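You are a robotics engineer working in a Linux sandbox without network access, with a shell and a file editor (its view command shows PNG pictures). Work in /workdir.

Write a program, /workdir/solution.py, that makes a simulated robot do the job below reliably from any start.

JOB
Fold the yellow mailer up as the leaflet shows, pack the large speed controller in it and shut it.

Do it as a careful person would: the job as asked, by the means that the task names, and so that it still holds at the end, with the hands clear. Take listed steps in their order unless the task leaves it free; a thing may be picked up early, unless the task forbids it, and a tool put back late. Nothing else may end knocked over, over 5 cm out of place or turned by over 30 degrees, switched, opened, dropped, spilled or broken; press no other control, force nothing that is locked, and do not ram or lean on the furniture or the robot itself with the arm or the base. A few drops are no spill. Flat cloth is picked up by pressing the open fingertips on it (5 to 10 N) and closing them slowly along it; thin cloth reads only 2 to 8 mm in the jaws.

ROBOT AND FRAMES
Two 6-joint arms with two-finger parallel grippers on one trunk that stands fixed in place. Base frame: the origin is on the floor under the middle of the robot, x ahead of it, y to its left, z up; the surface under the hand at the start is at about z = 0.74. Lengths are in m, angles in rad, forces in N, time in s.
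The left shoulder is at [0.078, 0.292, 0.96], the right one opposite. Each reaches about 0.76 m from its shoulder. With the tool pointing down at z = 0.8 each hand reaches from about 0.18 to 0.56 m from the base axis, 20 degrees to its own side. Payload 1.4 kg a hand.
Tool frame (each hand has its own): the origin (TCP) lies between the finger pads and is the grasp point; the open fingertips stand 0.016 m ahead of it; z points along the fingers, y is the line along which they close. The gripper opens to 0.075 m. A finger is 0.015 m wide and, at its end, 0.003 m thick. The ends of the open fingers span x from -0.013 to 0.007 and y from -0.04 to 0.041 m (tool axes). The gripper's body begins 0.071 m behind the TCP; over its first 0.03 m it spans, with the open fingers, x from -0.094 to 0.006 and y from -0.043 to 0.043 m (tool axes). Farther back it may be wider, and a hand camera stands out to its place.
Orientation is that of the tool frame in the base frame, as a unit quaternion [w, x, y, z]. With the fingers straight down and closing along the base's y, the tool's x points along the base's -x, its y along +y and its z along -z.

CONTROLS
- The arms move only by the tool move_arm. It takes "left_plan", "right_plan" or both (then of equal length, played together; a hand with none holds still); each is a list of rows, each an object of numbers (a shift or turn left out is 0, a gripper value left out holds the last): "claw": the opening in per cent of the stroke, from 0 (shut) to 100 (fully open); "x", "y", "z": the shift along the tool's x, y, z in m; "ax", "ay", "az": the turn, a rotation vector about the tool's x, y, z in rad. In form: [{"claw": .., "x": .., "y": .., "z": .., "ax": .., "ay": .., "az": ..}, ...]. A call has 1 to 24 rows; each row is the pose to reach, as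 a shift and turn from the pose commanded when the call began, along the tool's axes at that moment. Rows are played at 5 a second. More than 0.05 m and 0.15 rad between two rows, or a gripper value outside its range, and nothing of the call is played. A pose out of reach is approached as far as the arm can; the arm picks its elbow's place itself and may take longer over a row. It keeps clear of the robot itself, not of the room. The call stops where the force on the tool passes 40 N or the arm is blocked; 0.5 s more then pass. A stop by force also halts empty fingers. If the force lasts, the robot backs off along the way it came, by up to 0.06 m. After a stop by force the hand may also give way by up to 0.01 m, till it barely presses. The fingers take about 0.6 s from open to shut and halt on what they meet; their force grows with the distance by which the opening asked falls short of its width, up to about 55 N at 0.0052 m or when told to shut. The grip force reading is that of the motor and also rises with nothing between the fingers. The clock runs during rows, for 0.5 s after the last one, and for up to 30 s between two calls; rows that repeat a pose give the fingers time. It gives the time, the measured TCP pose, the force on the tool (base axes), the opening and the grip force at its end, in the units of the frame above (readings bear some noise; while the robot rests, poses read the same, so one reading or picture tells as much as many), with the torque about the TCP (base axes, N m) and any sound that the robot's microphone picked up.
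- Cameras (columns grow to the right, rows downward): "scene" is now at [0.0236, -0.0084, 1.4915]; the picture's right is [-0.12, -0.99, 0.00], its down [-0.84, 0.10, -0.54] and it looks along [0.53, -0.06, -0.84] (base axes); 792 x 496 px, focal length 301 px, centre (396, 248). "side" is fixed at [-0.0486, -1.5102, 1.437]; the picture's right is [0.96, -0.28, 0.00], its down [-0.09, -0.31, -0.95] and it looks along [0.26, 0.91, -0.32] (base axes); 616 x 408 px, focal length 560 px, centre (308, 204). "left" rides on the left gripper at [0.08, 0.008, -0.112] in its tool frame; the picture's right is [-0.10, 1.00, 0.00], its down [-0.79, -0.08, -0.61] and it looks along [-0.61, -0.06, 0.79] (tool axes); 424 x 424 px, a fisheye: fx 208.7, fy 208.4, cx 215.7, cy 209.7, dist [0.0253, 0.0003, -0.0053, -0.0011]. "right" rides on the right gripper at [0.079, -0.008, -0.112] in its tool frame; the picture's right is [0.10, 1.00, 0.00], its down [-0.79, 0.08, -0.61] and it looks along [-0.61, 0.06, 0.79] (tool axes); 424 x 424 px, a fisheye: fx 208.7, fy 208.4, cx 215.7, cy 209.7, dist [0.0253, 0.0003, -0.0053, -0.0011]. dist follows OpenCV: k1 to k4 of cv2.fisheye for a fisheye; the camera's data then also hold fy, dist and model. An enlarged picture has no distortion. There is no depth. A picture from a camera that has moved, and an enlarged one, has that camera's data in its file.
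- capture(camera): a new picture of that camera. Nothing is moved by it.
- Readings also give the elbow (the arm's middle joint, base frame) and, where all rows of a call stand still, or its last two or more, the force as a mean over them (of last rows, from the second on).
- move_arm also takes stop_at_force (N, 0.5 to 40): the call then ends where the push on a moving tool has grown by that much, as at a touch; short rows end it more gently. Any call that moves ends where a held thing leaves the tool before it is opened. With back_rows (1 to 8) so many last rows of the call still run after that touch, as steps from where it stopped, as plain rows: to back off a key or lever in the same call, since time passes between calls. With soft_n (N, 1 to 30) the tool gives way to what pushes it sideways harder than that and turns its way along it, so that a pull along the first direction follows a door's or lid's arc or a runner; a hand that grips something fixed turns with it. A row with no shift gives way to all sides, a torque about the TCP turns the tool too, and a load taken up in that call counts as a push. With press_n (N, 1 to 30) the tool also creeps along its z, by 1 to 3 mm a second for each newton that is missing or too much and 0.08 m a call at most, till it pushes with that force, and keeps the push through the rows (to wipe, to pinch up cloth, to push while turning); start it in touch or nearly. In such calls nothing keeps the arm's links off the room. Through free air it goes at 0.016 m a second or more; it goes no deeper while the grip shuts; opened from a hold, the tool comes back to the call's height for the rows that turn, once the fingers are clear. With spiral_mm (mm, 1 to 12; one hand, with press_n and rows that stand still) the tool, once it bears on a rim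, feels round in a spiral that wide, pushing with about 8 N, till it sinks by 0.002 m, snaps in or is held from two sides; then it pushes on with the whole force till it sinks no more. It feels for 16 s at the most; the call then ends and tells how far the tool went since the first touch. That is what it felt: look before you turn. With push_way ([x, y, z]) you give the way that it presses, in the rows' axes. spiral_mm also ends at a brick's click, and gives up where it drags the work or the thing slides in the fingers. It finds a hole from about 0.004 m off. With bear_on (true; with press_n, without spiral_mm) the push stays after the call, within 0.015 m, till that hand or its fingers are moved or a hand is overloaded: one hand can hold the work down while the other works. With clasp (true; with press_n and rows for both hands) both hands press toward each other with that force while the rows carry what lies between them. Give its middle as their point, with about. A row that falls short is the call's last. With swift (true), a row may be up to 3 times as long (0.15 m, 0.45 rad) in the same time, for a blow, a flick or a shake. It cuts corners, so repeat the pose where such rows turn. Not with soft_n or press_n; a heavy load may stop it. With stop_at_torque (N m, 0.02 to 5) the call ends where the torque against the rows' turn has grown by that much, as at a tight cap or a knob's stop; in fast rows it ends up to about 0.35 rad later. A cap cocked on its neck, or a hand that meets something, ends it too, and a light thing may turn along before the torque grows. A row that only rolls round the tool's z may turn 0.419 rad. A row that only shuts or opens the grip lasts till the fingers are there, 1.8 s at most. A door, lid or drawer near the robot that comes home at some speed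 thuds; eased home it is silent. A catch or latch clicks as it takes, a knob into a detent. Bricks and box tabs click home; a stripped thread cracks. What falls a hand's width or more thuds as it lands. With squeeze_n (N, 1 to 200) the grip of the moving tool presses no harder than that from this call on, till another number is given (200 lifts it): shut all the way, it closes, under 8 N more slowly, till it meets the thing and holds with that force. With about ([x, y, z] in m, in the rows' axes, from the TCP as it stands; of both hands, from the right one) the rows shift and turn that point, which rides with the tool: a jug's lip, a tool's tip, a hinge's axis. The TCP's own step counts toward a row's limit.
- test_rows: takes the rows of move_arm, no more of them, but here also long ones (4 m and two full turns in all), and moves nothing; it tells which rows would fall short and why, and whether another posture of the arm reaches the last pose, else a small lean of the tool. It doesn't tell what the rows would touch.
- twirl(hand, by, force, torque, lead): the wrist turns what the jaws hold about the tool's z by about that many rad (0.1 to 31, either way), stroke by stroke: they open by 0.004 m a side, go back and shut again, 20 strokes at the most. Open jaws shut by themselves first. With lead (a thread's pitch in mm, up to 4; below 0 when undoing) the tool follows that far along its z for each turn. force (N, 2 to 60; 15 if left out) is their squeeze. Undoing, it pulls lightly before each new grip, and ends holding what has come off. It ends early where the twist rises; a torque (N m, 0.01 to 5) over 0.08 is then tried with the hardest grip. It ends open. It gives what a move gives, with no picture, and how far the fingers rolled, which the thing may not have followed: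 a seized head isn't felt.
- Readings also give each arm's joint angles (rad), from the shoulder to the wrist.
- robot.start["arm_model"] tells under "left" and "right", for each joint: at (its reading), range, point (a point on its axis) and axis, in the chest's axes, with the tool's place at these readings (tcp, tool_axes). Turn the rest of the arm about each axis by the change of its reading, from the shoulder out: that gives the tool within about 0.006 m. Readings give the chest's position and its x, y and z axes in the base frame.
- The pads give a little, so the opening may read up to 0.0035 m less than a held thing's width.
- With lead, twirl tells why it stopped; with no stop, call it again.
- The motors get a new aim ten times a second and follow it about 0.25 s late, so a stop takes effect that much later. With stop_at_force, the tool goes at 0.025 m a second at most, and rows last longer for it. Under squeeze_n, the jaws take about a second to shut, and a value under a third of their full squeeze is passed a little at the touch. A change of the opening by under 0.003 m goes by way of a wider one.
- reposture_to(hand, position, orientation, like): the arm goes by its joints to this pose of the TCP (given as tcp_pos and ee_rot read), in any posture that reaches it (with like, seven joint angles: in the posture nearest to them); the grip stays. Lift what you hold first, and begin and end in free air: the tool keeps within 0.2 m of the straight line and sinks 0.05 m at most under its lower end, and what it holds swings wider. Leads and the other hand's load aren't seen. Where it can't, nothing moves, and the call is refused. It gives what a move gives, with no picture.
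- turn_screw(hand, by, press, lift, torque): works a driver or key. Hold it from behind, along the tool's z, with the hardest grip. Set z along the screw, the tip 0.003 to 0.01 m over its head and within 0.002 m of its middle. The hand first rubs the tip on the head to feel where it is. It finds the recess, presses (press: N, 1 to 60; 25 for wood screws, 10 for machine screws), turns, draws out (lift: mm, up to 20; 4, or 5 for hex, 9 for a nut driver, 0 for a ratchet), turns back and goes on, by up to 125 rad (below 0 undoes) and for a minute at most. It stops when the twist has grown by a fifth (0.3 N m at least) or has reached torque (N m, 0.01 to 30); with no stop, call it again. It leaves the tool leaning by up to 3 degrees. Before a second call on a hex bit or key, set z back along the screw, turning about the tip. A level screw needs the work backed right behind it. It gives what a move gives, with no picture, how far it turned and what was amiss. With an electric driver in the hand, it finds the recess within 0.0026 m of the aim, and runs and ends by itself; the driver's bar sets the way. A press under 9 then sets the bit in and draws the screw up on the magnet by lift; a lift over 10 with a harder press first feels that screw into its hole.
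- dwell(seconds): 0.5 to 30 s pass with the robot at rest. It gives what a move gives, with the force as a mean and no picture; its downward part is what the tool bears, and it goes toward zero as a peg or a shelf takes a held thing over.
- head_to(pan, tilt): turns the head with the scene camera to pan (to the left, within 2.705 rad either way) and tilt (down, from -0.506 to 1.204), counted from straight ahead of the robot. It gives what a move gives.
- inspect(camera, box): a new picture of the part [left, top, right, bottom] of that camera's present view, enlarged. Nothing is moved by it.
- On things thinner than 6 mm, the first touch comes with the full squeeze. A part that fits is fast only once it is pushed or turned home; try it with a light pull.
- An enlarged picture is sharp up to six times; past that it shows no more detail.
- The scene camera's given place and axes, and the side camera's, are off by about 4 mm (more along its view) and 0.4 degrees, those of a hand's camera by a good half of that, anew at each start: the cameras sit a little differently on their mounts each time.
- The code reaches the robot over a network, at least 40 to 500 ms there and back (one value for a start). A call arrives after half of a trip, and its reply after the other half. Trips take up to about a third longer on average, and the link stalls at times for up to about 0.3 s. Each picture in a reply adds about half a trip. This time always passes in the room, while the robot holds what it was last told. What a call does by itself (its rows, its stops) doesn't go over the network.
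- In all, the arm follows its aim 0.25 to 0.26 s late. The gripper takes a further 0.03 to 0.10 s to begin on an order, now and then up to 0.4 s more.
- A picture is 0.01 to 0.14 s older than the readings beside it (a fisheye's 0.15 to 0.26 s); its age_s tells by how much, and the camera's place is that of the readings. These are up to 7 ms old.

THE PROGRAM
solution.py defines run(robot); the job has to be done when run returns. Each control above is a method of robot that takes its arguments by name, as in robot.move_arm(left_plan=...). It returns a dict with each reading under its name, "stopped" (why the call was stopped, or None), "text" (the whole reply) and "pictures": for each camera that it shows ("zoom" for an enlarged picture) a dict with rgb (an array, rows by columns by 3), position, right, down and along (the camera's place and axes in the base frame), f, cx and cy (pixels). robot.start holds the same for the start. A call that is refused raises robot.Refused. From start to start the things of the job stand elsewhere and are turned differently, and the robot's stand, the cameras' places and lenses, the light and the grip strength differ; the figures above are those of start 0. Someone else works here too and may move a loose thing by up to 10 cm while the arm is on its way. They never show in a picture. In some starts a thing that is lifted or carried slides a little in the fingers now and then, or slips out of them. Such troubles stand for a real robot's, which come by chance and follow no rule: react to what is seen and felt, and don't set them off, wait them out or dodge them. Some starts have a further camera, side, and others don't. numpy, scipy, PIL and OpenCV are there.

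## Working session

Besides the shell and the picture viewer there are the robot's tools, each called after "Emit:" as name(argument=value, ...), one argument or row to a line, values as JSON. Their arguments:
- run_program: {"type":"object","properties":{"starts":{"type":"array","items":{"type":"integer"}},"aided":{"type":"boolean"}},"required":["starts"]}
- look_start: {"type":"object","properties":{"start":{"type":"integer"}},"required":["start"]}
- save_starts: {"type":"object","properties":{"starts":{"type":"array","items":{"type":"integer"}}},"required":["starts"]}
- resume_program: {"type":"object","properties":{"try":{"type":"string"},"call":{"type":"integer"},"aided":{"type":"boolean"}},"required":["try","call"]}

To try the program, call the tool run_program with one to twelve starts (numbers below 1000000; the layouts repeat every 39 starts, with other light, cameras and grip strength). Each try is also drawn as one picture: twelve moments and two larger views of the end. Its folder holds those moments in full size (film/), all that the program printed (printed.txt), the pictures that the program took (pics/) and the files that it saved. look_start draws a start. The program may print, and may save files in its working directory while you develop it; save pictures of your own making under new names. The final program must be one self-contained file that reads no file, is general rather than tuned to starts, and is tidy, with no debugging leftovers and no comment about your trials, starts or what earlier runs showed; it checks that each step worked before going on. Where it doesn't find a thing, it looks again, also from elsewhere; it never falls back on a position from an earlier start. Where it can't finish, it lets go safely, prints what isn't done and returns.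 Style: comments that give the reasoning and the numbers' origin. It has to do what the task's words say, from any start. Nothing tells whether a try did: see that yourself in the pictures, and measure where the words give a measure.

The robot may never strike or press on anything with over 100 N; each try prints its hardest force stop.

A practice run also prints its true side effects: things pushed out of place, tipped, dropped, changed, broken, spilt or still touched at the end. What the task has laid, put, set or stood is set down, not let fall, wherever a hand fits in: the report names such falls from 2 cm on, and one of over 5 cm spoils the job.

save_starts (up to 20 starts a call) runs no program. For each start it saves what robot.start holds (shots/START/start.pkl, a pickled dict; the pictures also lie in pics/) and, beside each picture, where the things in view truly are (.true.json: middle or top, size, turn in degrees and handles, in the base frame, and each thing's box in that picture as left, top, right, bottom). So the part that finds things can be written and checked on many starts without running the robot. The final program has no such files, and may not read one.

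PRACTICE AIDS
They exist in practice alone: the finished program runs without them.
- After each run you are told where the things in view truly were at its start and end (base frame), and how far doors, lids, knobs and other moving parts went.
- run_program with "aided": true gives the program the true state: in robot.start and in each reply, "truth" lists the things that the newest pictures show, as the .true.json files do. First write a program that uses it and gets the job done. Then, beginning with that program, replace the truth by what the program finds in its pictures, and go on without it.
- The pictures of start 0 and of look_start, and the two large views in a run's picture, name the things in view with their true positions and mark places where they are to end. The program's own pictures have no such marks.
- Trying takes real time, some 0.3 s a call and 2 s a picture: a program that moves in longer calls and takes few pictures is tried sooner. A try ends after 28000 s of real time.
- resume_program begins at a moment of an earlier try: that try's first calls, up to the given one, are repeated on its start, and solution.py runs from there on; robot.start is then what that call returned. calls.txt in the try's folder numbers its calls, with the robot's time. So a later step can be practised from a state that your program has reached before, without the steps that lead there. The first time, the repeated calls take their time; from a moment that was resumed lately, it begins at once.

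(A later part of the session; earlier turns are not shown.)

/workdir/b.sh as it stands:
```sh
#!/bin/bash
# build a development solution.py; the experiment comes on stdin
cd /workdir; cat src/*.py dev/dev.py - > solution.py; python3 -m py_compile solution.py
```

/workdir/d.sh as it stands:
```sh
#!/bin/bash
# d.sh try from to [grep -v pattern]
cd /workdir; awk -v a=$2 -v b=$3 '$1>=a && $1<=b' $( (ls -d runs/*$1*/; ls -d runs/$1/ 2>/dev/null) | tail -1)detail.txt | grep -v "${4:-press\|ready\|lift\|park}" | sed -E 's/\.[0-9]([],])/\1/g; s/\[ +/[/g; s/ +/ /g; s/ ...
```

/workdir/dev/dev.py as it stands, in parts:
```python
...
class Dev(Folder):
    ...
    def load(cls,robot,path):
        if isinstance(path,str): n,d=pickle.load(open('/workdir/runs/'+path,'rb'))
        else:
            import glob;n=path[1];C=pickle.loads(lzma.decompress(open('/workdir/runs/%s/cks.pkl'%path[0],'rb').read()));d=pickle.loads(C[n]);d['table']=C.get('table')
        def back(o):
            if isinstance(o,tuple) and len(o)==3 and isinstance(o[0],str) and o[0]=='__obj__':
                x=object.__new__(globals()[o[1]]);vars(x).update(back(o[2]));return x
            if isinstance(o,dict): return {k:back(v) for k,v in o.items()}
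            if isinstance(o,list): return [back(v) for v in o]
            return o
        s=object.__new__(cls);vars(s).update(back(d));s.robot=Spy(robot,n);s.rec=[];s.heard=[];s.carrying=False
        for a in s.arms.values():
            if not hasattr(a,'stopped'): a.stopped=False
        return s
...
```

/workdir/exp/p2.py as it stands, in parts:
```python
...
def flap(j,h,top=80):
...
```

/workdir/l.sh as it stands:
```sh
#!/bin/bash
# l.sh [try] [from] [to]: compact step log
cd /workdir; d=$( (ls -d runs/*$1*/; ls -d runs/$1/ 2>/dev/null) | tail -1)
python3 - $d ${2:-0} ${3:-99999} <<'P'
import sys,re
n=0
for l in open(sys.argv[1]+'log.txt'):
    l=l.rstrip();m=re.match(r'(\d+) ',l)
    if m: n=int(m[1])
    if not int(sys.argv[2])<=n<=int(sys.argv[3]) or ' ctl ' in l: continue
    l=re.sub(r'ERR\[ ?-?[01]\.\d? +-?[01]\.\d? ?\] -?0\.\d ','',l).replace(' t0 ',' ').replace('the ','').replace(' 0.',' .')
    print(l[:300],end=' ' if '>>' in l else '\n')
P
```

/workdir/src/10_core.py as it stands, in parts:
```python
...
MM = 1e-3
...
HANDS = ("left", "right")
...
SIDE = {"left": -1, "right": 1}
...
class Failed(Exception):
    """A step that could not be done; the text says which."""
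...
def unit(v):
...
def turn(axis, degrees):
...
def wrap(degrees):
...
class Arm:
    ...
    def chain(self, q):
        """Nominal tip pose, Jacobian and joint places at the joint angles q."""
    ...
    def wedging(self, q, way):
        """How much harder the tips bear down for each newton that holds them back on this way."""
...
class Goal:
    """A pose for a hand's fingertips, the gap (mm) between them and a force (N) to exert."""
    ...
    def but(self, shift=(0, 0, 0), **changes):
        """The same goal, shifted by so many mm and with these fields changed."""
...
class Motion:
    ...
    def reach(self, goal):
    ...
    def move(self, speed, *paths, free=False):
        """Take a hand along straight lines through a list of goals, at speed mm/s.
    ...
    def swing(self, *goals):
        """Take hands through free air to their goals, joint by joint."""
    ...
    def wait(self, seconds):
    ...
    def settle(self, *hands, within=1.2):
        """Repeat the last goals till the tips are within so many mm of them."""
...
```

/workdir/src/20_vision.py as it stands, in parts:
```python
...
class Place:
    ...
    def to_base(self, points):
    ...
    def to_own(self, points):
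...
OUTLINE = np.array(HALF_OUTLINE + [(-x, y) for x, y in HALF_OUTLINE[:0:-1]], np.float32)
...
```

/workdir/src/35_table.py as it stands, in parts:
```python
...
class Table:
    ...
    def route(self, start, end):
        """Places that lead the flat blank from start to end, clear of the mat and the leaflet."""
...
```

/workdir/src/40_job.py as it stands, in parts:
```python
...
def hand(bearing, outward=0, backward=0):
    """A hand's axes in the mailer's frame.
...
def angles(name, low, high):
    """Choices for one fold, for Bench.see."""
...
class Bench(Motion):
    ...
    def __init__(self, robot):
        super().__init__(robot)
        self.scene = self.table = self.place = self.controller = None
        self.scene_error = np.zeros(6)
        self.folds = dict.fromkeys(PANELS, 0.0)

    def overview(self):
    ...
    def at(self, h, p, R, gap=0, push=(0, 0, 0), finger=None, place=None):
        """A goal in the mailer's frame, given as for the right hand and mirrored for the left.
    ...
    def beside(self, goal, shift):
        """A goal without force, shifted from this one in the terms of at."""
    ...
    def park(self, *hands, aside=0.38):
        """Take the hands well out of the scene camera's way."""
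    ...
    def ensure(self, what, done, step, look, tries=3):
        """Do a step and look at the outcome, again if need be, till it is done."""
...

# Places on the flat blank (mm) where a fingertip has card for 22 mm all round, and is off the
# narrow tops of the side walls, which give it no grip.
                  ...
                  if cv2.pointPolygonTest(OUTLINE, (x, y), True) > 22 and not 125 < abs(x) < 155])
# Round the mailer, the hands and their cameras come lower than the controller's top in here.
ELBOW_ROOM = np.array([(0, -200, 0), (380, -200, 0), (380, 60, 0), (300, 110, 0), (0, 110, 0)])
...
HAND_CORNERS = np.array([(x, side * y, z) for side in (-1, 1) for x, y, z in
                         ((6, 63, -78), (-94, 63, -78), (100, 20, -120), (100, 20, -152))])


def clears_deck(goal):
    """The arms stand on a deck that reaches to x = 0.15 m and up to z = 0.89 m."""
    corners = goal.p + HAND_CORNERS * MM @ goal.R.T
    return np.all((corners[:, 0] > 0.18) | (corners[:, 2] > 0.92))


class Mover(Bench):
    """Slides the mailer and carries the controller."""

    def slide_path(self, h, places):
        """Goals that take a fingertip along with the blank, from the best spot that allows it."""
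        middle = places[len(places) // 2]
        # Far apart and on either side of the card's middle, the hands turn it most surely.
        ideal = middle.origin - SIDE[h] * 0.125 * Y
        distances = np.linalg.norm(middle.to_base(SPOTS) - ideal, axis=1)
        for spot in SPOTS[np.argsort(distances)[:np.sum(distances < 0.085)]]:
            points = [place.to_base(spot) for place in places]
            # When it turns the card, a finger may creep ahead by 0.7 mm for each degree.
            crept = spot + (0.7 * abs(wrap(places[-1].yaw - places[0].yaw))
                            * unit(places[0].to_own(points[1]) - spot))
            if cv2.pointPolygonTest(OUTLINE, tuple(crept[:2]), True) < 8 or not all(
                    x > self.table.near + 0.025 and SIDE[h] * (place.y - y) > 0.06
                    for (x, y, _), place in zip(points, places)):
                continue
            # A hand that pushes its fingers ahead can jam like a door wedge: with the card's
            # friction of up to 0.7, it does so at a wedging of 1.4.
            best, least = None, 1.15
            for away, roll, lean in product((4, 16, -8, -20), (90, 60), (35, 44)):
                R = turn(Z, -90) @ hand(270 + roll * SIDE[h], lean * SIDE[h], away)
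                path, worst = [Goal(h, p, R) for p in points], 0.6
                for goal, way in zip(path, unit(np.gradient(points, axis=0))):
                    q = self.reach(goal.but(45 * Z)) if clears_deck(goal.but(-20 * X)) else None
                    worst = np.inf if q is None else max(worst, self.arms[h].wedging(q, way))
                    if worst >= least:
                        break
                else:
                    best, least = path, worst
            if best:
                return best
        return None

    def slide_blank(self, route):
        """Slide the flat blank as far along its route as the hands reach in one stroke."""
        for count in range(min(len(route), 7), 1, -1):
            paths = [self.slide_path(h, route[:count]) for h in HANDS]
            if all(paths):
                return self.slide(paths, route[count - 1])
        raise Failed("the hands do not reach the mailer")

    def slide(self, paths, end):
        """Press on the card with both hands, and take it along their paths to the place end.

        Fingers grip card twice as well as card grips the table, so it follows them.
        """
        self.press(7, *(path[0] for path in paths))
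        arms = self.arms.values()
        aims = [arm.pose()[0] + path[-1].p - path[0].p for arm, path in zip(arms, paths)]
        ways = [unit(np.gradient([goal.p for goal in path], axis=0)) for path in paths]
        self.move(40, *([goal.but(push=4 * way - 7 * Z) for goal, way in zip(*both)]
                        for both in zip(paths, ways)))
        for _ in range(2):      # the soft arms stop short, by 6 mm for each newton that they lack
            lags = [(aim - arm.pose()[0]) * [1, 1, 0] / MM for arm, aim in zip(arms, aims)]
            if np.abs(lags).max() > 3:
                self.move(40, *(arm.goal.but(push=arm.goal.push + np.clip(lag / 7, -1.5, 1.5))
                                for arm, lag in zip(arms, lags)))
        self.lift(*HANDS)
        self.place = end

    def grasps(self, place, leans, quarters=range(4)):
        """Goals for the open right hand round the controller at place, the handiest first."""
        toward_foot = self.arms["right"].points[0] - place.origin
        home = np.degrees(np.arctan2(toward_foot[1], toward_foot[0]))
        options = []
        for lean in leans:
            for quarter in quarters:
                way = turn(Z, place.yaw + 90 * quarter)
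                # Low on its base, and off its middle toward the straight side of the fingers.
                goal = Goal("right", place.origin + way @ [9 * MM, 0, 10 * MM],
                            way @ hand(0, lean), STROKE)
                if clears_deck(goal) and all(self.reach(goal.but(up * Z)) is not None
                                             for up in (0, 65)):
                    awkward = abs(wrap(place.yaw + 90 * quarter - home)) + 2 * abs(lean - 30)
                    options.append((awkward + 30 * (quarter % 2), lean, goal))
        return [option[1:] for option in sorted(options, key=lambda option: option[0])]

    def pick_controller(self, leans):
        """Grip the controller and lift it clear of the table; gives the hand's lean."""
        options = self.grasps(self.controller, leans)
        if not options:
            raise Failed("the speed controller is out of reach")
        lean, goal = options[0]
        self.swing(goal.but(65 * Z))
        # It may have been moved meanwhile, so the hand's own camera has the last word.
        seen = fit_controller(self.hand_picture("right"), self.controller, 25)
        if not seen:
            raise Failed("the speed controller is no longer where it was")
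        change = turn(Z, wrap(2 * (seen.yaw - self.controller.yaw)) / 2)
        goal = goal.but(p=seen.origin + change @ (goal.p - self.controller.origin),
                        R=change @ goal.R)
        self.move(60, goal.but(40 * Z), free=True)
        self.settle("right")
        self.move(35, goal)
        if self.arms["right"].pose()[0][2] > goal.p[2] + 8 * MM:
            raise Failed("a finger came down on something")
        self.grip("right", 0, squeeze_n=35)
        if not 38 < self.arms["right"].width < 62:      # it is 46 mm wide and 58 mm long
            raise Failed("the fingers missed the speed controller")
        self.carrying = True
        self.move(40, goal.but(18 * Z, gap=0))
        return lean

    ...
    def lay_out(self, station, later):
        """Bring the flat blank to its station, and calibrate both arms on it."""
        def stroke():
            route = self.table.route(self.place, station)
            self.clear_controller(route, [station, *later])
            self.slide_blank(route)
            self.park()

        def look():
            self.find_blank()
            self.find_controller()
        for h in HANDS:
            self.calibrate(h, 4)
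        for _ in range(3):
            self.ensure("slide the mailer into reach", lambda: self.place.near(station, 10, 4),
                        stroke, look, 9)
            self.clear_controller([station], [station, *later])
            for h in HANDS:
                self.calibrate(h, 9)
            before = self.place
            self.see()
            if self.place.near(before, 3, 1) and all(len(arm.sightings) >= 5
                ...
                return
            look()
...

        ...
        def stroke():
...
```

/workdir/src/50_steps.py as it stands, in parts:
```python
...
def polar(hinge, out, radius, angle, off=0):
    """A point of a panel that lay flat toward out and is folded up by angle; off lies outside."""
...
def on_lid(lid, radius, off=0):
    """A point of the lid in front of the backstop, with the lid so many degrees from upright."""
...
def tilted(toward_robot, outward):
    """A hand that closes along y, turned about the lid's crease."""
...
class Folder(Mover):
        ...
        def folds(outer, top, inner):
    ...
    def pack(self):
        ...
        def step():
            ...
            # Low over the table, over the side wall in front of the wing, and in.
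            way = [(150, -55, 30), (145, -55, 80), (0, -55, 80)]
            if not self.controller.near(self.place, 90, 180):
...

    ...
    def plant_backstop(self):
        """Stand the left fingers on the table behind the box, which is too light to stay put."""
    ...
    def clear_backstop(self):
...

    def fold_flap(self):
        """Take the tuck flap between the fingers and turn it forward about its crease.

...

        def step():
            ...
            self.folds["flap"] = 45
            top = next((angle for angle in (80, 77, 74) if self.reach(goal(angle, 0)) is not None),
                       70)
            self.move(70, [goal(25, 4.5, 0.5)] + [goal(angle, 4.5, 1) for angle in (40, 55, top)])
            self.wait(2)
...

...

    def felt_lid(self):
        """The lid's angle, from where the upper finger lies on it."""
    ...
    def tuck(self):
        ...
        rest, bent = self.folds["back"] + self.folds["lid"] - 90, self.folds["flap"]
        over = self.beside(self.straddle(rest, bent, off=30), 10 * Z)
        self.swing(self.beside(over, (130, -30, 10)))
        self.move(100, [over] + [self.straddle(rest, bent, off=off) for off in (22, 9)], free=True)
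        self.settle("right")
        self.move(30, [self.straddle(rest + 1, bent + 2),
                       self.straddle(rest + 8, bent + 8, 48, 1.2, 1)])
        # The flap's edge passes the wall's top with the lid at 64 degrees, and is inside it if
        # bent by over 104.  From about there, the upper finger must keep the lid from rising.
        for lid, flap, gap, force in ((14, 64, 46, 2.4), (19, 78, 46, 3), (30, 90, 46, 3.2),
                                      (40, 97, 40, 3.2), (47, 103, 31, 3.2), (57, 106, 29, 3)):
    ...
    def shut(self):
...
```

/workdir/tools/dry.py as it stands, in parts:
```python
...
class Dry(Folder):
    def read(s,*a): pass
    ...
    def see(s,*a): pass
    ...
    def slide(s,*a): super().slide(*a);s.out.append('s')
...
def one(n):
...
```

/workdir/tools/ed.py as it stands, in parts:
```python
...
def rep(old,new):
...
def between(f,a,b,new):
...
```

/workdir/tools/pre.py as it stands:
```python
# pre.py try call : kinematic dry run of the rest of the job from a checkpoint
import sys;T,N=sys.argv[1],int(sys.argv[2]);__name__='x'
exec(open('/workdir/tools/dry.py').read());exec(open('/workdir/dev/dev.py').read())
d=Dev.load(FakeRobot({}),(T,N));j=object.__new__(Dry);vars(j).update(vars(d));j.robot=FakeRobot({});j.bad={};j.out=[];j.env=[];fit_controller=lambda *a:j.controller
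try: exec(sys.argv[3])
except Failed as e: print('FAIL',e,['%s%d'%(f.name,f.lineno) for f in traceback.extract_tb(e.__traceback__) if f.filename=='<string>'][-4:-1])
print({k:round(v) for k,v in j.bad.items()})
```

```bash
cd /workdir; cp -r src old/src_092; cat tools/ed.py; PYTHONPATH=tools python3 - <<'E'
from ed import *
between(J,'# Places on the flat blank (mm) where a fingertip','# Round the mailer, the hands','''# Places on the flat blank (mm) where a fingertip has card all round, by the length of the panel.
# A panel rubs on the table at its corners: the longer it is, the worse one finger turns it.
SPOTS = [(np.array([side * x, y, 6]), length) for length, xs, ys in (
    (48, [100], (-75, 75)), (90, [92], [160]), (100, (110, 167), (-24, 0, 24)),
    (160, (18, 55), (-78, -25, 25, 78, 130, 180))) for side, x, y in product((-1, 1), xs, ys)]
''')
between(J,'def clears_deck(goal)','    def slide(self, paths, end)','''class Mover(Bench):
    """Slides the mailer and carries the controller."""

    def reach_low(self, goal, room):
        """Joints for a goal by the table, if the hand can come down to it clear of the deck.

        The arms stand on a deck that reaches to z = 0.89 m, and the robot keeps its hands
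        ahead of x = 0.18 m there.  It judges that by its readings, so this does too.
        """
        q = self.reach(goal)
        if q is None or self.reach(goal.but(65 * Z)) is None:
            return None
        p, R = self.arms[goal.hand].chain(q)[:2]
        x, _, z = (p + HAND_CORNERS * MM @ R.T).T
        return q if np.all((x > 0.18 + room * MM) | (z > 0.92)) else None

    def slide_path(self, h, places, longest):
        """Goals that take a fingertip along with the blank, from the best spot that allows it."""
        def drawback(option):
            return np.linalg.norm(middle.to_base(option[0]) - ideal) / MM + 0.5 * option[1]
        middle = places[len(places) // 2]
        # Far apart and on either side of the card's middle, the hands turn it most surely.
        ideal = middle.origin - SIDE[h] * 0.125 * Y
        for spot, length in sorted(SPOTS, key=drawback):
            points = [place.to_base(spot) for place in places]
            # For each degree that it turns the card, a finger may creep ahead by 0.3 to 0.8 mm.
            crept = spot + ((0.1 + length / 230) * abs(wrap(places[-1].yaw - places[0].yaw))
                            * unit(places[0].to_own(points[1]) - spot))
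            if (length > longest or cv2.pointPolygonTest(OUTLINE, tuple(crept[:2]), True) < 7
                    or not all(x > self.table.near + 0.025 and SIDE[h] * (place.y - y) > 0.06
                               for (x, y, _), place in zip(points, places))):
                continue
            # A hand that pushes its fingers ahead can jam like a door wedge: with the card's
            # friction of up to 0.7, it does so at a wedging of 1.4.
            best, least = None, 1.15
            for away, roll, lean in product((4, 16, -8, -20), (90, 60), (35, 44)):
                R = turn(Z, -90) @ hand(270 + roll * SIDE[h], lean * SIDE[h], away)
                path, worst = [Goal(h, p, R) for p in points], 0.6
                for goal, way in zip(path, unit(np.gradient(points, axis=0))):
                    q = self.reach_low(goal, 20)
                    worst = np.inf if q is None else max(worst, self.arms[h].wedging(q, way))
                    if worst >= least:
                        break
                else:
                    best, least = path, worst
            if best:
                return best
        return None

    def slide_blank(self, route):
        """Slide the flat blank as far along its route as the hands reach in one stroke."""
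        for longest, fewest in ((100, min(3, len(route))), (160, 2)):
            for count in range(min(len(route), 7), fewest - 1, -1):
                paths = [self.slide_path(h, route[:count], longest) for h in HANDS]
                if all(paths):
                    return self.slide(paths, route[count - 1])
        raise Failed("the hands do not reach the mailer")

''')
rep('''                if clears_deck(goal) and all(self.reach(goal.but(up * Z)) is not None
                                             for up in (0, 65)):
''','''                if self.reach_low(goal, 5) is not None:
''')
rep('''        lean, goal = options[0]
''','''        lean, goal = options[self.bad_grasps % len(options)]
''')
rep('''        change = turn(Z, wrap(2 * (seen''','''        self.bad_grasps += 1    # till it holds; so a grasp that fails is not simply repeated
        change = turn(Z, wrap(2 * (seen''')
rep('''        self.carrying = True
        self.move(40, goal.but(18''','''        self.carrying, self.bad_grasps = True, 0
        self.move(40, goal.but(18''')
rep('''        self.scene_error = np.zeros(6)
        self.folds =''','''        self.scene_error = np.zeros(6)
        self.bad_grasps = 0
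        self.folds =''')
rep('way = [(150, -55, 30), (145, -55, 80), (0, -55, 80)]','way = [(150, -15, 30), (145, -38, 84), (0, -38, 84)]')
rep('stroke, look, 9)','stroke, look, 12)')
E
sed -i 's/s.heard=\[\];s.carrying=False/s.heard=[];s.carrying=False;s.bad_grasps=0/' dev/dev.py; grep -n clears_deck src/* tools/*.py; python3 tools/pre.py 092_start0 443 '
a=j.arms["right"]
for q in ([0.833,0.301,2.354,0.023,1.937,0.688],[0.845,0.203,2.326,0.122,1.96,0.726],[0.828,0.141,2.267,0.24,1.935,0.685],[0.842,0.182,2.29,0.177,1.968,0.729]):
    p,R=a.chain(np.array(q))[:2];c=p+HAND_CORNERS*MM@R.T;print((c[np.argsort(c[:,0])[:3]]*1000).round().tolist())
for w in [(150, -15, 30), (145, -38, 84), (0, -38, 84),(0,-4,13),(0,-70,100),(150,-70,100)]:
    p,R=a.chain(j.reach(j.at("right",w,hand(270,0,-30))))[:2];c=p+HAND_CORNERS*MM@R.T;print(w,(c[np.argsort(c[:,0])[:3]]*1000).round().tolist())
'; sed -n 1,200p tools/dry.py | cut -c1-220
```

```text
import glob
def rep(old,new):
    hits=[f for f in glob.glob('/workdir/src/*.py')+['/workdir/dev/dev.py'] if old in open(f).read()]
    assert len(hits)==1 and open(hits[0]).read().count(old)==1,(hits,old)
    s=open(hits[0]).read();open(hits[0],'w').write(s.replace(old,new))
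def between(f,a,b,new):
    s=open(f).read();i=s.index(a);j=s.index(b,i);open(f,'w').write(s[:i]+new+s[j:])
J,S='/workdir/src/40_job.py','/workdir/src/50_steps.py'
[[156.0, -62.0, 854.0], [159.0, -102.0, 852.0], [174.0, -60.0, 827.0]]
[[157.0, -55.0, 881.0], [158.0, -94.0, 879.0], [175.0, -52.0, 855.0]]
[[160.0, -60.0, 909.0], [163.0, -99.0, 907.0], [178.0, -57.0, 883.0]]
[[161.0, -52.0, 893.0], [162.0, -91.0, 890.0], [179.0, -49.0, 867.0]]
(150, -15, 30) [[193.0, -57.0, 853.0], [195.0, -97.0, 851.0], [211.0, -54.0, 827.0]]
(145, -38, 84) [[169.0, -53.0, 907.0], [172.0, -92.0, 905.0], [188.0, -50.0, 881.0]]
(0, -38, 84) [[160.0, 96.0, 912.0], [163.0, 56.0, 908.0], [178.0, 100.0, 885.0]]
(0, -4, 13) [[194.0, 98.0, 840.0], [197.0, 58.0, 837.0], [212.0, 101.0, 814.0]]
(0, -70, 100) [[127.0, 95.0, 928.0], [130.0, 55.0, 925.0], [145.0, 98.0, 902.0]]
(150, -70, 100) [[137.0, -59.0, 923.0], [140.0, -99.0, 921.0], [155.0, -56.0, 897.0]]
{}
# offline kinematic dry run of the whole job: dry.py starts...
import sys,pickle,glob,json,traceback
from multiprocessing import Pool
src=''.join(open(f).read() for f in sorted(glob.glob('/workdir/src/*.py')));exec(src);exec(open('/workdir/tools/geom.py').read())
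class FakeRobot:
    Refused=KeyError
    def __init__(s,st): s.start=st
    def __getattr__(s,n): return lambda **k: {'text':''}
class Dry(Folder):
    def read(s,*a): pass
    def find_blank(s): pass
    def find_controller(s): pass
    def hand_picture(s,h): return None
    def seen_lid(s): s.swing(s.at("left", (135, -15, 45), hand(360, 40), STROKE));s.ready("left");return 90
    def see(s,*a): pass
    def track_box(s,**k): pass
    def calibrate(s,h,n):
        super().calibrate(h,n);s.arms[h].sightings=[0]*s.n;s.out.append("FAILcal%d"%s.n) if s.n<4 else 0;s.n=0
    def set_controller_down(s,g):
        super().set_controller_down(g);b=np.degrees(np.arctan2(g.R[1,0],g.R[0,0]));s.controller=Place(*(g.p-turn(Z,b)@X*.009)[:2],b)
        if not s.controller.near(s.place,50,180): s.out.append('ctl(%.2f,%.2f)'%(s.controller.x,s.controller.y))
    def slide(s,*a): super().slide(*a);s.out.append('s')
    def back_off(s): raise
    def grip(s,h,gap,**o):
        super().grip(h,gap,**o)
        if o: s.arms[h].width=46
    def play(s,plans,**o):
        for i in range(len(next(iter(plans.values())))):
            for h in plans: s.arms[h].command,s.arms[h].gap=plans[h][i];s.arms[h].width=46 if s.carrying and h=='right' else s.arms[h].gap
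            if i%3==0:
                P={h:cloud(*a.chain(a.command)[:2],a.width)[::3] for h,a in s.arms.items()};Lk={h:links(a,a.command) for h,a in s.arms.items()}
                s.note('keep',min(cKDTree(Lk['left']).query(Lk['right'])[0].min()-105,*[cKDTree(Lk[h]).query(P[OTHER[h]])[0].min()-55 for h in HANDS]),5)
                s.note('deck',min(deck(P[h]).min() for h in HANDS)-10,3)
    def note(s,kind,v,lim):
        if v<lim: k=kind+':'+s.where;s.bad[k]=min(s.bad.get(k,999),v)
    def follow(s,tracks,*a,**k):
        fr=[f for f in traceback.extract_stack() if f.filename=='<string>' and f.name not in('move','swing','follow','press','lift','settle','work')][-1];s.where='%s%d'%(fr.name,fr.lineno)
        super().follow(tracks,False);n=len(next(iter(tracks.values())))
        for i in list(range(0,n,3))+[n-1]:
            for h in tracks: s.arms[h].reading=tracks[h][i][0];s.arms[h].width=46 if s.carrying and h=='right' else tracks[h][i][1].gap
            P={h:cloud(*a.true_pose(a.reading)[:2],a.width) for h,a in s.arms.items()}
            s.note('hands',cKDTree(P['left']).query(P['right'][::2],distance_upper_bound=30)[0].min(),8)
            for h in tracks:
                a=s.arms[h];s.note('lim',100*np.abs(a.limits-a.reading[:,None]).min(),4)
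                s.note('table',P[h][gripper(a.width)[0][:,2]<-30,2].min()-740,8)
                s.env.append((s.where,h,(P[h][::9]-s.place.origin*1000).astype('i2')))
def one(n):
    global fit_camera,fit_controller
    st=pickle.load(open(f'/workdir/shots/{n}/start.pkl','rb'));d=json.load(open(f'/workdir/shots/{n}/pics/000_scene.true.json'));d=d if isinstance(d,list) else d['things'];T={t['name']:t for t in d}
    j=Dry(FakeRobot(st));j.bad={};j.out=[];j.env=[];j.n=0;j.scene=Picture(st['pictures']['scene'])
    f=glob.glob(f'/workdir/tables/{n}.pkl')
    if f: vars(j.scene).update(pickle.load(open(f[0],'rb'))['pic']);j.scene.rgb=np.float32(j.scene.rgb)
    j.place,j.controller=[Place(*T[k]['centre'][:2],T[k]['yaw']) for k in('yellow mailer','large speed controller')]
    def fit_camera(*a): j.n+=1;return 0
    fit_controller=lambda *a:j.controller
    if not f:
        old=j.survey
        def sv(): old();j.table.far[:]=j.table.near+.42;j.table.taken[:]=(j.table.grid[...,1]<j.table.right-.08)|(j.table.grid[...,0]<j.table.near)
        j.survey=sv
    try: j.do_job()
    except Failed as e: j.out.append('FAIL %s %s'%(e,['%s%d'%(f.name,f.lineno) for f in traceback.extract_tb(e.__traceback__) if f.filename=='<string>'][-4:-1]))
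    return n,j.out,j.bad,j.env,['%.2f,%.2f'%(p.x,p.y) for p in j.stations()[:2]]
if __name__=='__main__':
    R=Pool().map(one,[int(a) for a in sys.argv[1:]] or range(39));B={}
    for n,out,bad,env,st in R:
        if any('FAIL' in o for o in out) or sys.argv[1:]: print(n,*st,*out,end='; ')
        for k,v in bad.items(): B.setdefault(k,[]).append((round(v),n))
    print()
    for k,v in B.items(): print(k,len(v),sorted(v)[:3])
    pickle.dump([r[3] for r in R[:4]],open('/tmp/env.pkl','wb'))
```

```bash
cd /workdir; grep -A10 "^HALF_OUTLINE" src/20_vision.py | tail -2; ./d.sh 092_start23 499 509 xx; ./d.sh 092_start2 425 433 xx
```

```text
    (65.5, 238), (60.7, 245.3), (53.8, 249.9), (45.2, 251.5)]
OUTLINE = np.array(HALF_OUTLINE + [(-x, y) for x, y in HALF_OUTLINE[:0:-1]], np.float32)
499 step826 lag[0 0 1] R[84,57,201]f[3,-4,-1]w50 m[2,-4,1] 
500 step827 lag[-1 2 -2] R[-15,58,158]f[1,-1,1]w50 m[2,-4,1] 
501 step828 lag[-1 0 -3] R[-16,57,157]f[1,-1,-2]w5 g1 m[3,-4,1] 1 t0 flap=5
504 step832 lag[-2 -1 1] L[-12,64,2]f[0,-1,12] R[-16,59,156]f[-1,-1,3]w4 g3 m[4,-2,1] 2 t0 flap=78 lid=-1.0
506 step834 lag[1 0 -1] R[-14,56,157]f[-1,-1,-3]w12 m[4,-2,1] 3 t0 flap=44 lid=0.2
508 step836 lag[1 3 2] R[-14,11,209]f[-3,3,-1]w25 m[4,-2,1] 3 t0 
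509 step837 lag[-1 5 6] R[113,-16,214]f[-2,2,0]w25 m[4,-2,1] 3 t0 
425 step826 lag[0 0 -1] R[85,56,200]f[2,-5,-2]w50 m[0,-7,1] 1 t0 
426 step827 lag[1 1 0] R[-14,57,161]f[0,0,2]w50 m[0,-7,1] 1 t0 
427 step828 lag[0 0 -2] R[-14,56,159]f[0,-1,-1]w6 g1 m[0,-7,1] 1 t0 flap=3.3 lid=3.6
428 step832 lag[0 2 1] R[-15,63,156]f[1,-1,3]w4 g3 m[1,-6,1] 2 t0 flap=83 lid=-2.7
430 step834 lag[-1 0 0] R[-15,56,158]f[0,-1,-2]w12 m[1,-6,1] 2 t0 flap=45 lid=0.3
432 step836 lag[-1 2 3] R[-16,11,210]f[-2,3,-1]w25 m[1,-6,1] 2 t0 
433 step837 lag[-1 2 4] R[113,-18,211]f[-3,2,1]w25 m[1,-6,1] 2 t0 
```

```bash
cd /workdir; PYTHONPATH=tools python3 - <<'E'
from ed import *
rep('(100, 20, -152)','(80, 20, -152)')
between(S,'    def fold_flap(self):','    def felt_lid(self):','''    def on_flap(self, lid, flap, radius, off, R, gap, finger, inward_force, closing_force):
        """A fingertip on the tuck flap.  Its distance from the lid's hinge sets the flap's angle.

        So the hand had best point at that hinge: along its fingers it is four times as stiff as
        across them.
        """
        p = polar(on_lid(lid, 99.6), Y, radius, 90 + lid + flap, off)
        to_hinge = unit(on_lid(0, 0) - p)
        return self.at("right", p, R, gap,
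                       inward_force * to_hinge + closing_force * np.cross(to_hinge, X), finger)

    def fold_flap(self):
        """Turn the tuck flap forward between the fingers, then press it on with the upper one.

        It is bent no further than the tuck needs, since its spring is what holds the lid shut.
        """
        def fork(angle, gap, effort=0):
            crease = (-15, np.interp(angle, (25, 80), (56, 62)), 154)
            return self.at("right", polar(crease, Y, 27, 90 + angle), tilted(angle, 38), gap,
                           1.5 * effort * (Y - Z))

        def bear(flap, tilt, gap, force):
            R = tilted(tilt, np.interp(tilt, (25, 70), (24, 38)))
            return self.on_flap(0, flap, 28, 2.5, R, gap, Y + Z, force, 0.1 * force)

        def step():
            self.plant_backstop()
            first = max(8, self.folds["flap"])
            start = fork(first, 50)
            self.swing(self.beside(start, (100, 0, 40)))
            self.move(80, [start.but(-30 * start.R[:, 2]), start], free=True)
            self.settle("right", within=2)
            self.move(60, [fork(first, gap) for gap in (40, 30, 22, 15, 10, 6)])
            self.folds["flap"] = 56
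            self.move(70, [fork(angle, 4.5, min(1, angle / 45))
                           for angle in (25, 45, 60, 74) if angle > first])
            self.move(50, [bear(*stage) for stage in (
                (74, 72, 10, 2), (78, 68, 16, 3), (82, 62, 22, 3.2), (86, 54, 28, 3.2),
                (90, 44, 34, 3.2), (94, 34, 40, 3.2), (100, 25, 44, 3.4))])
            self.wait(2)
            self.move(40, [bear(85, 25, 44, 1.5), bear(65, 25, 44, 0)])
            self.move(100, [self.beside(bear(60, 25, 44, 0), way)
                            for way in ((10, -15, 45), (130, -40, 45))])
            self.clear_backstop()
        self.ensure("fold the tuck flap", lambda: self.folds["flap"] > 44, step,
                    lambda: self.see(angles("lid", -12, 45), angles("flap", 0, 78)))

    def straddle(self, lid, flap, gap=48, inward_force=0, closing_force=0, off=3):
        """The lower fingertip on the flap, and the upper finger 12 mm over the lid's edge."""
        radius = np.interp(flap, (50, 85), (35, 30))    # at first it slips toward the crease
        R = tilted(np.clip(lid + flap - 114, 20, 62), 24)
        return self.on_flap(lid, flap, radius, off, R, gap, -Y, inward_force, closing_force)

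''')
rep('((14, 64, 46, 2.4), (19, 78, 46, 3), (30, 90, 46, 3.2),','((14, 64, 46, 1.8), (19, 78, 46, 2.3), (30, 90, 46, 2.9),')
E
cat > /tmp/e.py <<'E'
RESUME=("092_start23",494);TRUST=False
def experiment(j):
    j.fold_flap();j.shut();j.park()
E
./b.sh < /tmp/e.py; python3 tools/pre.py 092_start23 494 'j.fold_flap()'; (python3 tools/dry.py $(seq 0 38) > /tmp/dry.txt 2>&1 &)
```

```text
{}
```

Emit:
resume_program(
  try="092_start23",
  call=494,
  aided=true,
)

```text
start 23: the program ran to its end; ended at 1661 s after 186 calls; force stops 0; side effects: none; picture: runs/094_start23/film.png
truly, at the start (base frame, m): yellow mailer middle [0.326, 0.329, 0.741], turned -105.0 degrees; large speed controller middle [0.286, -0.036, 0.758], turned -164.0 degrees; yellow mailer inside top [0.33, 0.328, 0.743], turned -105.0 degrees; yellow mailer right inner wall middle [0.281, 0.166, 0.741], turned to -0.0 degrees (shut 90.0, open 0.0); yellow mailer right wall top middle [0.289, 0.194, 0.741], turned to -0.0 degrees (shut 90.0, open 0.0); yellow mailer right outer wall middle [0.297, 0.223, 0.741], turned to -0.0 degrees (shut 90.0, open 0.0); yellow mailer front wall middle [0.251, 0.349, 0.741], turned to 0.0 degrees (shut 90.0, open 0.0); yellow mailer right back ear middle [0.373, 0.21, 0.741], turned to 0.0 degrees (shut 90.0, open 0.0); yellow mailer right front ear middle [0.225, 0.251, 0.741], turned to -0.0 degrees (shut 90.0, open 0.0); yellow mailer left front ear middle [0.279, 0.448, 0.741], turned to -0.0 degrees (shut 90.0, open 0.0); yellow mailer left outer wall middle [0.355, 0.435, 0.741], turned to -0.0 degrees (shut 90.0, open 0.0); yellow mailer back wall middle [0.401, 0.308, 0.741], turned to -0.0 degrees (shut 90.0, open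 0.0); yellow mailer left wall top middle [0.363, 0.463, 0.741], turned to -0.0 degrees (shut 90.0, open 0.0); orange plug middle [0.267, -0.199, 0.746], turned 0.0 degrees; yellow mailer right lid wing middle [0.451, 0.2, 0.741], turned to 0.0 degrees (shut 90.0, open 0.0); red plug middle [0.212, -0.201, 0.746], turned 0.0 degrees
truly, at the end (base frame, m): yellow mailer middle [0.435, -0.086, 0.741], turned -61.0 degrees; large speed controller middle [0.448, -0.083, 0.761], turned 124.0 degrees; yellow mailer right wall top middle [0.473, -0.156, 0.795], turned to 86.3 degrees (shut 90.0, open 0.0); yellow mailer right lid wing middle [0.466, -0.149, 0.807], turned to 93.9 degrees (shut 90.0, open 0.0); yellow mailer left wall top middle [0.396, -0.016, 0.795], turned to 86.2 degrees (shut 90.0, open 0.0); yellow mailer left lid wing middle [0.398, -0.025, 0.807], turned to 94.2 degrees (shut 90.0, open 0.0); yellow mailer right outer wall middle [0.475, -0.159, 0.768], turned to 89.5 degrees (shut 90.0, open 0.0); yellow mailer right front ear middle [0.448, -0.17, 0.766], turned to 89.4 degrees (shut 90.0, open 0.0); yellow mailer left outer wall middle [0.394, -0.013, 0.768], turned to 89.5 degrees (shut 90.0, open 0.0); yellow mailer left front ear middle [0.371, -0.029, 0.766], turned to 89.4 degrees (shut 90.0, open 0.0); yellow mailer right inner wall middle [0.471, -0.153, 0.769], turned to 92.9 degrees (shut 90.0, open 0.0); yellow mailer left inner wall middle [0.398, -0.019, 0.769], turned to 93.0 degrees (shut 90.0, open 0.0); yellow mailer right back ear middle [0.498, -0.143, 0.766], turned to 89.4 degrees (shut 90.0, open 0.0); yellow mailer left back ear middle [0.421, -0.002, 0.766], turned to 89.4 degrees (shut 90.0, open 0.0); wiring chart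 middle [0.659, -0.48, 0.873], turned -90.0 degrees; blue lead middle [0.325, -0.315, 0.743]
truly, parts that move: yellow mailer right inner wall turns from 90 (shut) to 0 (open) degrees: -0 at the start, -0 to 95.6 on the way, 92.9 at the end; yellow mailer right wall top turns from 90 (shut) to 0 (open) degrees: -0 at the start, -3.9 to 98.7 on the way, 86.3 at the end; yellow mailer right outer wall turns from 90 (shut) to 0 (open) degrees: -0 at the start, -1.8 to 90.4 on the way, 89.5 at the end; yellow mailer front wall turns from 90 (shut) to 0 (open) degrees: 0 at the start, 0 to 147.1 on the way, 91.4 at the end; yellow mailer right back ear turns from 90 (shut) to 0 (open) degrees: 0 at the start, -27.8 to 154.8 on the way, 89.4 at the end; yellow mailer right front ear turns from 90 (shut) to 0 (open) degrees: -0 at the start, -28.7 to 149.5 on the way, 89.4 at the end; yellow mailer left front ear turns from 90 (shut) to 0 (open) degrees: -0 at the start, -28.7 to 152 on the way, 89.4 at the end; yellow mailer left outer wall turns from 90 (shut) to 0 (open) degrees: -0 at the start, -1.8 to 90.5 on the way, 89.5 at the end
```

```bash
cd /workdir; ./l.sh 094; ./d.sh 094 494 560 'press\|ready\|lift\|park\|backstop' | cut -c1-110; cat /tmp/dry.txt | sed 's/0\.[0-9]*,0\.[0-9]* 0\.[0-9]*,0\.[0-9]* //g; s/ctl([^)]*)/c/g'
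```

```text
494 >> fold tuck flap   !! 505 ['stopped in row 8 (right hand): held thing']
  !! 506 ['stopped in row 2 (right hand): held thing']
521 see t1274 .377 .066 -84.6 F=90 B=93 lid=3 flap=56 lO=91 lT=87 lI=93 lfe=87 lbe=89 lw=98 rO=85 rT=83 rI=96 rfe=85 rbe=88 rw=93 rO:85/90 rfe:85/89
521 >> shut lid 552 seen_lid None {}
555 see t1365 .381 .061 -82.8 lid=51 flap=30 rfe:85/89 lw:98/94
555 >> shut lid   !! 583 ["right hand out of reach, approached as far as arm can: row 2 (row 2: arm would meet robot's body; short by .01 m and .052 rad)"]
  TROUBLE ['step', 'tuck', 'move', 'follow', 'follow'] Failed('a hand fell short')
  !! 585 ["right hand out of reach, approached as far as arm can: row 5 (row 5: arm would meet robot's body; short by .009 m and .0 rad)"]
  !! 586 ["right hand out of reach, approached as far as arm can: row 1 (row 1: arm would meet robot's body; short by .007 m and .017 rad)"]
  !! 587 ["right hand out of reach, approached as far as arm can: row 1 (row 1: arm would meet robot's body; short by .009 m and .017 rad)"]
  !! 588 ["right hand out of reach, approached as far as arm can: row 1 (row 1: arm would meet robot's body; short by .01 m and .017 rad)"]
  !! 589 ["right hand out of reach, approached as far as arm can: row 1 (row 1: arm would meet robot's body; short by .008 m and .017 rad)"]
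  !! 590 ["right hand out of reach, approached as far as arm can: row 1 (row 1: arm would meet robot's body; short by .008 m and .017 rad)"]
597 seen_lid None {'flap': 27.5, 'lid': 53.1, 'F': 91.4, 'B': 91.4}
602 see t1453 .430 -0.082 -62.8 lw=93 rO=90 ERR[0.4 2.2] .2 rfe:85/89
602 >> shut lid 635 seen_lid None {}
638 see t1550 .435 -0.083 -61.7 flap=38 ERR[0.8 2.3] .3 rfe:85/89
638 >> shut lid 677 seen_lid None {}
680 see t1655 .440 -0.084 -61.0  rfe:85/89
EXC [('experiment', 2159), ('shut', 1964), ('ensure', 2122), ('ensure', 1141)] Failed('could not shut lid: a hand fell short')
501 step854 lag[-1 0 -1] R[84,51,219]f[2,-6,-2]w50 m[2,-5,1] 1 t0 flap=1.2
502 step855 lag[-1 3 4] R[-16,55,184]f[3,-4,0]w50 m[2,-5,1] 1 t0 
503 step856 lag[-1 1 0] R[-15,53,180]f[1,-1,2]w50 m[2,-5,1] 1 t0 
504 step857 lag[2 -3 -2] R[-12,49,178]f[0,-1,-1]w6 m[2,-5,1] 1 t0 lid=4.3
509 step859 lag[4 3 0] R[-11,38,161]f[0,0,4]w4 g4 m[4,0,1] 2 t0 B=88 flap=68
510 step861 lag[3 9 3] R[-12,12,145]f[3,-4,2]w45 g1 m[4,-1,1] 2 t0 B=92 flap=33 lid=10
512 step865 lag[1 0 -4] R[-13,6,154]f[0,-1,-3]w44 m[6,-16,1] 3 t0 lid=1.5
513 step866 lag[0 0 1] R[114,-31,207]f[-3,2,2]w44 m[6,-16,1] 3 t0 
525 tuck899 lag[0 1 -1] m[3,-5,1] 
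526 tuck900 lag[0 5 5] R[-15,42,191]f[-3,4,1]w48 m[3,-5,1] flap=35 lid=4.4
527 tuck901 lag[-1 3 6] R[-16,40,191]f[4,-3,0]w48 m[3,-5,1] lid=5
528 tuck901 lag[-1 2 5] m[3,-5,1] 
529 tuck901 lag[0 0 2] R[-14,38,187]f[1,0,2]w48 m[3,-5,1] flap=37 lid=7
530 tuck902 lag[-2 5 9] R[-16,23,177]f[-2,4,4]w48 m[3,-5,1] flap=44 lid=15
531 tuck910 lag[0 4 3] R[-15,8,154]f[-3,4,2]w46 m[3,-5,1] flap=41 lid=31
533 tuck910 lag[-2 -8 -1] R[-16,-12,134]f[-2,1,4]w46 m[3,-6,1] lid=46
535 tuck910 lag[-1 3 2] R[-15,-13,121]f[-3,1,3]w40 m[4,0,1] -1 t0 flap=36 lid=56
537 tuck910 lag[-4 -1 0] R[-19,-26,106]f[-3,1,1]w31 m[4,-2,1] -1 t0 flap=33 lid=66
539 tuck910 lag[-4 -4 -7] R[-18,-38,84]f[1,-2,4]w29 m[4,-4,2] lid=81
541 tuck919 lag[-4 -1 9] R[-19,-42,75]f[1,-8,8]w28 m[4,-4,1] B=90 flap=24 lid=88
542 tuck921 lag[6 -7 -12] R[-9,-47,69]f[3,-5,1]w50 m[4,-4,1] 1 t0 B=91 flap=29 lid=80
543 step948 lag[6 2 5] R[-9,-48,64]f[4,-6,14]w70 m[4,-4,1] 1 t0 flap=26 lid=87
546 step951 lag[-1 -2 1] R[114,-83,110]f[-2,4,-1]w70 m[8,-8,1] 2 t0 flap=27 lid=53
550 seen_lid929 lag[2 0 1] L[-133,-14,46]f[-1,-3,2]w75 m[8,-8,1] 2 t0 
0 c s s s s s; 1 c s s s s; 2 c s s s s; 3 c s s s s s; 4 c s s s s; 5 c s s s s; 6 c c s s s s; 7 c s s s s s; 8 c s s s s s s s; 9 c s s s s; 10 c c s s s s s; 11 c s s s s s; 12 c s s s; 13 c s s s s; 14 c s s s s s; 15 c s s s s; 16 s s s s; 17 c c s s s s; 18 c s s s s s; 19 c s s s s; 20 c s s s s; 21 c s s s s; 22 c s s s s s; 23 c s s s s s; 24 c s s s s; 25 c s s s s; 26 c s s s s; 27 c s s s s; 28 c s s; 29 c s s s s; 30 c s s s s; 31 c s s s s; 32 c s s s s; 33 c s s s s s; 34 c s s s s; 35 c s s s s; 36 c s s s s; 37 c s s s s s; 38 c s s s s; 
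lim:park1078 7 [(1, 1), (1, 3), (1, 10)]
lim:set_controller_down1286 1 [(1, 17)]
table:pick_controller1268 1 [(5, 27)]
table:set_controller_down1280 1 [(5, 27)]
table:set_controller_down1284 1 [(5, 27)]
lim:calibrate1047 1 [(2, 31)]
```

```bash
cd /workdir; python3 tools/pre.py 092_start23 494 '
a=j.arms["right"];print(a.limits.T.round(2).tolist())
for bx in (.385,.405):
  P=Place(bx,.065,-87)
  for x in (-15,40):
    o=[]
    for out in (20,30,38,46,54,62,70):
        q=j.reach(j.at("right",(x,55,160),tilted(8,38),place=P));best=None
        for t in range(20,125,2):
            g=j.at("right",(x,55,156),tilted(t,out),place=P);q2=a.solve(g.p,g.R,q)
            if q2 is not None: best=t;q=q2
        o.append((out,best,int(np.abs(a.limits-q[:,None]).argmin())))
    print(bx,x,o)
'
```

```text
[[-2.51, -1.47, 0.55, -1.47, 0.1, -1.99], [2.95, 1.99, 2.98, 1.47, 3.04, 1.99]]
0.385 -15 [(20, 94, 6), (30, 92, 6), (38, 90, 6), (46, 90, 6), (54, 88, 6), (62, 88, 6), (70, 90, 6)]
0.385 40 [(20, 90, 6), (30, 88, 6), (38, 86, 6), (46, 84, 6), (54, 84, 6), (62, 84, 6), (70, 84, 6)]
0.405 -15 [(20, 96, 6), (30, 94, 6), (38, 92, 6), (46, 92, 6), (54, 90, 6), (62, 92, 6), (70, 94, 6)]
0.405 40 [(20, 90, 6), (30, 88, 6), (38, 88, 6), (46, 86, 6), (54, 86, 6), (62, 86, 6), (70, 88, 6)]
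{}
```

```bash
cd /workdir; PYTHONPATH=tools python3 - <<'E'
from ed import *
s=open('old/src_092/50_steps.py').read()
old=s[s.index('    def fold_flap(self):'):s.index('    def straddle(self')]
old=old.replace('''            top = next((angle for angle in (80, 77, 74) if self.reach(goal(angle, 0)) is not None),
                       70)
''','''            top = max([70] + [a for a in range(74, 87, 4) if self.reach(goal(a, 0)) is not None])
''')
between(S,'    def on_flap(self','    def felt_lid(self):',old+'''    def straddle(self, lid, flap, gap=48, inward_force=0, closing_force=0, off=0):
        """The lower finger on the flap; at last, the upper one laps 12 mm over the lid's edge.

        The flap's angle depends on how near to the lid's hinge it is pushed.  A fingertip would
        slip down a steep flap, so at first the finger lies nearly level, across the flap's edge.
        """
        tilt = np.interp(lid + flap, (85, 97, 120, 137, 150, 176), (76, 62, 38, 25, 36, 62))
        edge = polar(on_lid(lid, 99.6), Y, 47.5, 90 + lid + flap)
        p = polar(edge, Y, -17, 90 + max(lid + flap, tilt + 8),
                  off + np.interp(lid + flap, (85, 120), (4.5, 3)))
        to_hinge = unit(on_lid(0, 0) - p)
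        return self.at("right", p, tilted(tilt, 24), gap,
                       inward_force * to_hinge + closing_force * np.cross(to_hinge, X), finger=-Y)

''')
rep('''        over = self.beside(self.straddle(rest, bent, off=30), 10 * Z)
        self.swing(self.beside(over, (130, -30, 10)))
        self.move(100, [over] + [self.straddle(rest, bent, off=off) for off in (22, 9)], free=True)
        self.settle("right")
        self.move(30, [self.straddle(rest + 1, bent + 2),
                       self.straddle(rest + 8, bent + 8, 48, 1.2, 1)])
''','''        self.swing(self.beside(self.straddle(rest, bent, off=25), (130, 0, 0)))
        self.move(100, [self.straddle(rest, bent, off=off) for off in (25, 10)], free=True)
        self.settle("right", within=2)
        self.move(30, [self.straddle(rest, bent), self.straddle(rest + 5, bent + 10, 48, 1, 0.6)])
''')
rep('((14, 64, 46, 1.8), (19, 78, 46, 2.3), (30, 90, 46, 2.9),','((12, 68, 46, 2.2), (19, 80, 46, 2.9), (30, 90, 46, 3.2),')
E
./b.sh < /tmp/e.py; python3 tools/pre.py 092_start23 494 'j.fold_flap();j.shut()'
```

```text
{}
```

Emit:
resume_program(
  try="092_start23",
  call=494,
  aided=true,
)

```text
start 23: the program ran to its end; ended at 1382 s after 70 calls; force stops 0; side effects: none; picture: runs/095_start23/film.png
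truly, at the start (base frame, m): yellow mailer middle [0.326, 0.329, 0.741], turned -105.0 degrees; large speed controller middle [0.286, -0.036, 0.758], turned -164.0 degrees; yellow mailer inside top [0.33, 0.328, 0.743], turned -105.0 degrees; yellow mailer right inner wall middle [0.281, 0.166, 0.741], turned to -0.0 degrees (shut 90.0, open 0.0); yellow mailer right wall top middle [0.289, 0.194, 0.741], turned to -0.0 degrees (shut 90.0, open 0.0); yellow mailer right outer wall middle [0.297, 0.223, 0.741], turned to -0.0 degrees (shut 90.0, open 0.0); yellow mailer front wall middle [0.251, 0.349, 0.741], turned to 0.0 degrees (shut 90.0, open 0.0); yellow mailer right back ear middle [0.373, 0.21, 0.741], turned to 0.0 degrees (shut 90.0, open 0.0); yellow mailer right front ear middle [0.225, 0.251, 0.741], turned to -0.0 degrees (shut 90.0, open 0.0); yellow mailer left front ear middle [0.279, 0.448, 0.741], turned to -0.0 degrees (shut 90.0, open 0.0); yellow mailer left outer wall middle [0.355, 0.435, 0.741], turned to -0.0 degrees (shut 90.0, open 0.0); yellow mailer back wall middle [0.401, 0.308, 0.741], turned to -0.0 degrees (shut 90.0, open 0.0); yellow mailer left wall top middle [0.363, 0.463, 0.741], turned to -0.0 degrees (shut 90.0, open 0.0); orange plug middle [0.267, -0.199, 0.746], turned 0.0 degrees; yellow mailer right lid wing middle [0.451, 0.2, 0.741], turned to 0.0 degrees (shut 90.0, open 0.0); red plug middle [0.212, -0.201, 0.746], turned 0.0 degrees
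truly, at the end (base frame, m): yellow mailer middle [0.385, 0.064, 0.741], turned -83.0 degrees; large speed controller middle [0.389, 0.062, 0.761], turned 98.0 degrees; yellow mailer inside top [0.389, 0.065, 0.743], turned -83.0 degrees; orange plug middle [0.267, -0.431, 0.746], turned 180.0 degrees; blue plug middle [0.322, -0.431, 0.746], turned 180.0 degrees; orange lead middle [0.27, -0.315, 0.743]; red plug middle [0.212, -0.429, 0.746], turned 180.0 degrees; blue lead middle [0.325, -0.315, 0.743]; red lead middle [0.215, -0.315, 0.743]; orange plug middle [0.267, -0.199, 0.746], turned 0.0 degrees; blue plug middle [0.322, -0.199, 0.746], turned 0.0 degrees; yellow mailer left lid wing middle [0.402, 0.137, 0.842], turned to 94.5 degrees (shut 90.0, open 0.0); red plug middle [0.212, -0.201, 0.746], turned 0.0 degrees; yellow mailer left wall top middle [0.376, 0.144, 0.795], turned to 86.0 degrees (shut 90.0, open 0.0); yellow mailer left outer wall middle [0.376, 0.147, 0.768], turned to 89.5 degrees (shut 90.0, open 0.0); yellow mailer left inner wall middle [0.377, 0.14, 0.769], turned to 93.2 degrees (shut 90.0, open 0.0)
truly, parts that move: yellow mailer right inner wall turns from 90 (shut) to 0 (open) degrees: -0 at the start, -0 to 93.1 on the way, 93 at the end; yellow mailer right wall top turns from 90 (shut) to 0 (open) degrees: -0 at the start, -0 to 86.2 on the way, 86.2 at the end; yellow mailer right outer wall turns from 90 (shut) to 0 (open) degrees: -0 at the start, -0 to 89.5 on the way, 89.5 at the end; yellow mailer front wall turns from 90 (shut) to 0 (open) degrees: 0 at the start, 0 to 91.3 on the way, 91.3 at the end; yellow mailer right back ear turns from 90 (shut) to 0 (open) degrees: 0 at the start, 0 to 0 on the way, 0 at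 the end; yellow mailer right front ear turns from 90 (shut) to 0 (open) degrees: -0 at the start, -0 to 89.4 on the way, 89.4 at the end; yellow mailer left front ear turns from 90 (shut) to 0 (open) degrees: -0 at the start, -0 to -0 on the way, -0 at the end; yellow mailer left outer wall turns from 90 (shut) to 0 (open) degrees: -0 at the start, -0 to 89.5 on the way, 89.5 at the end
```

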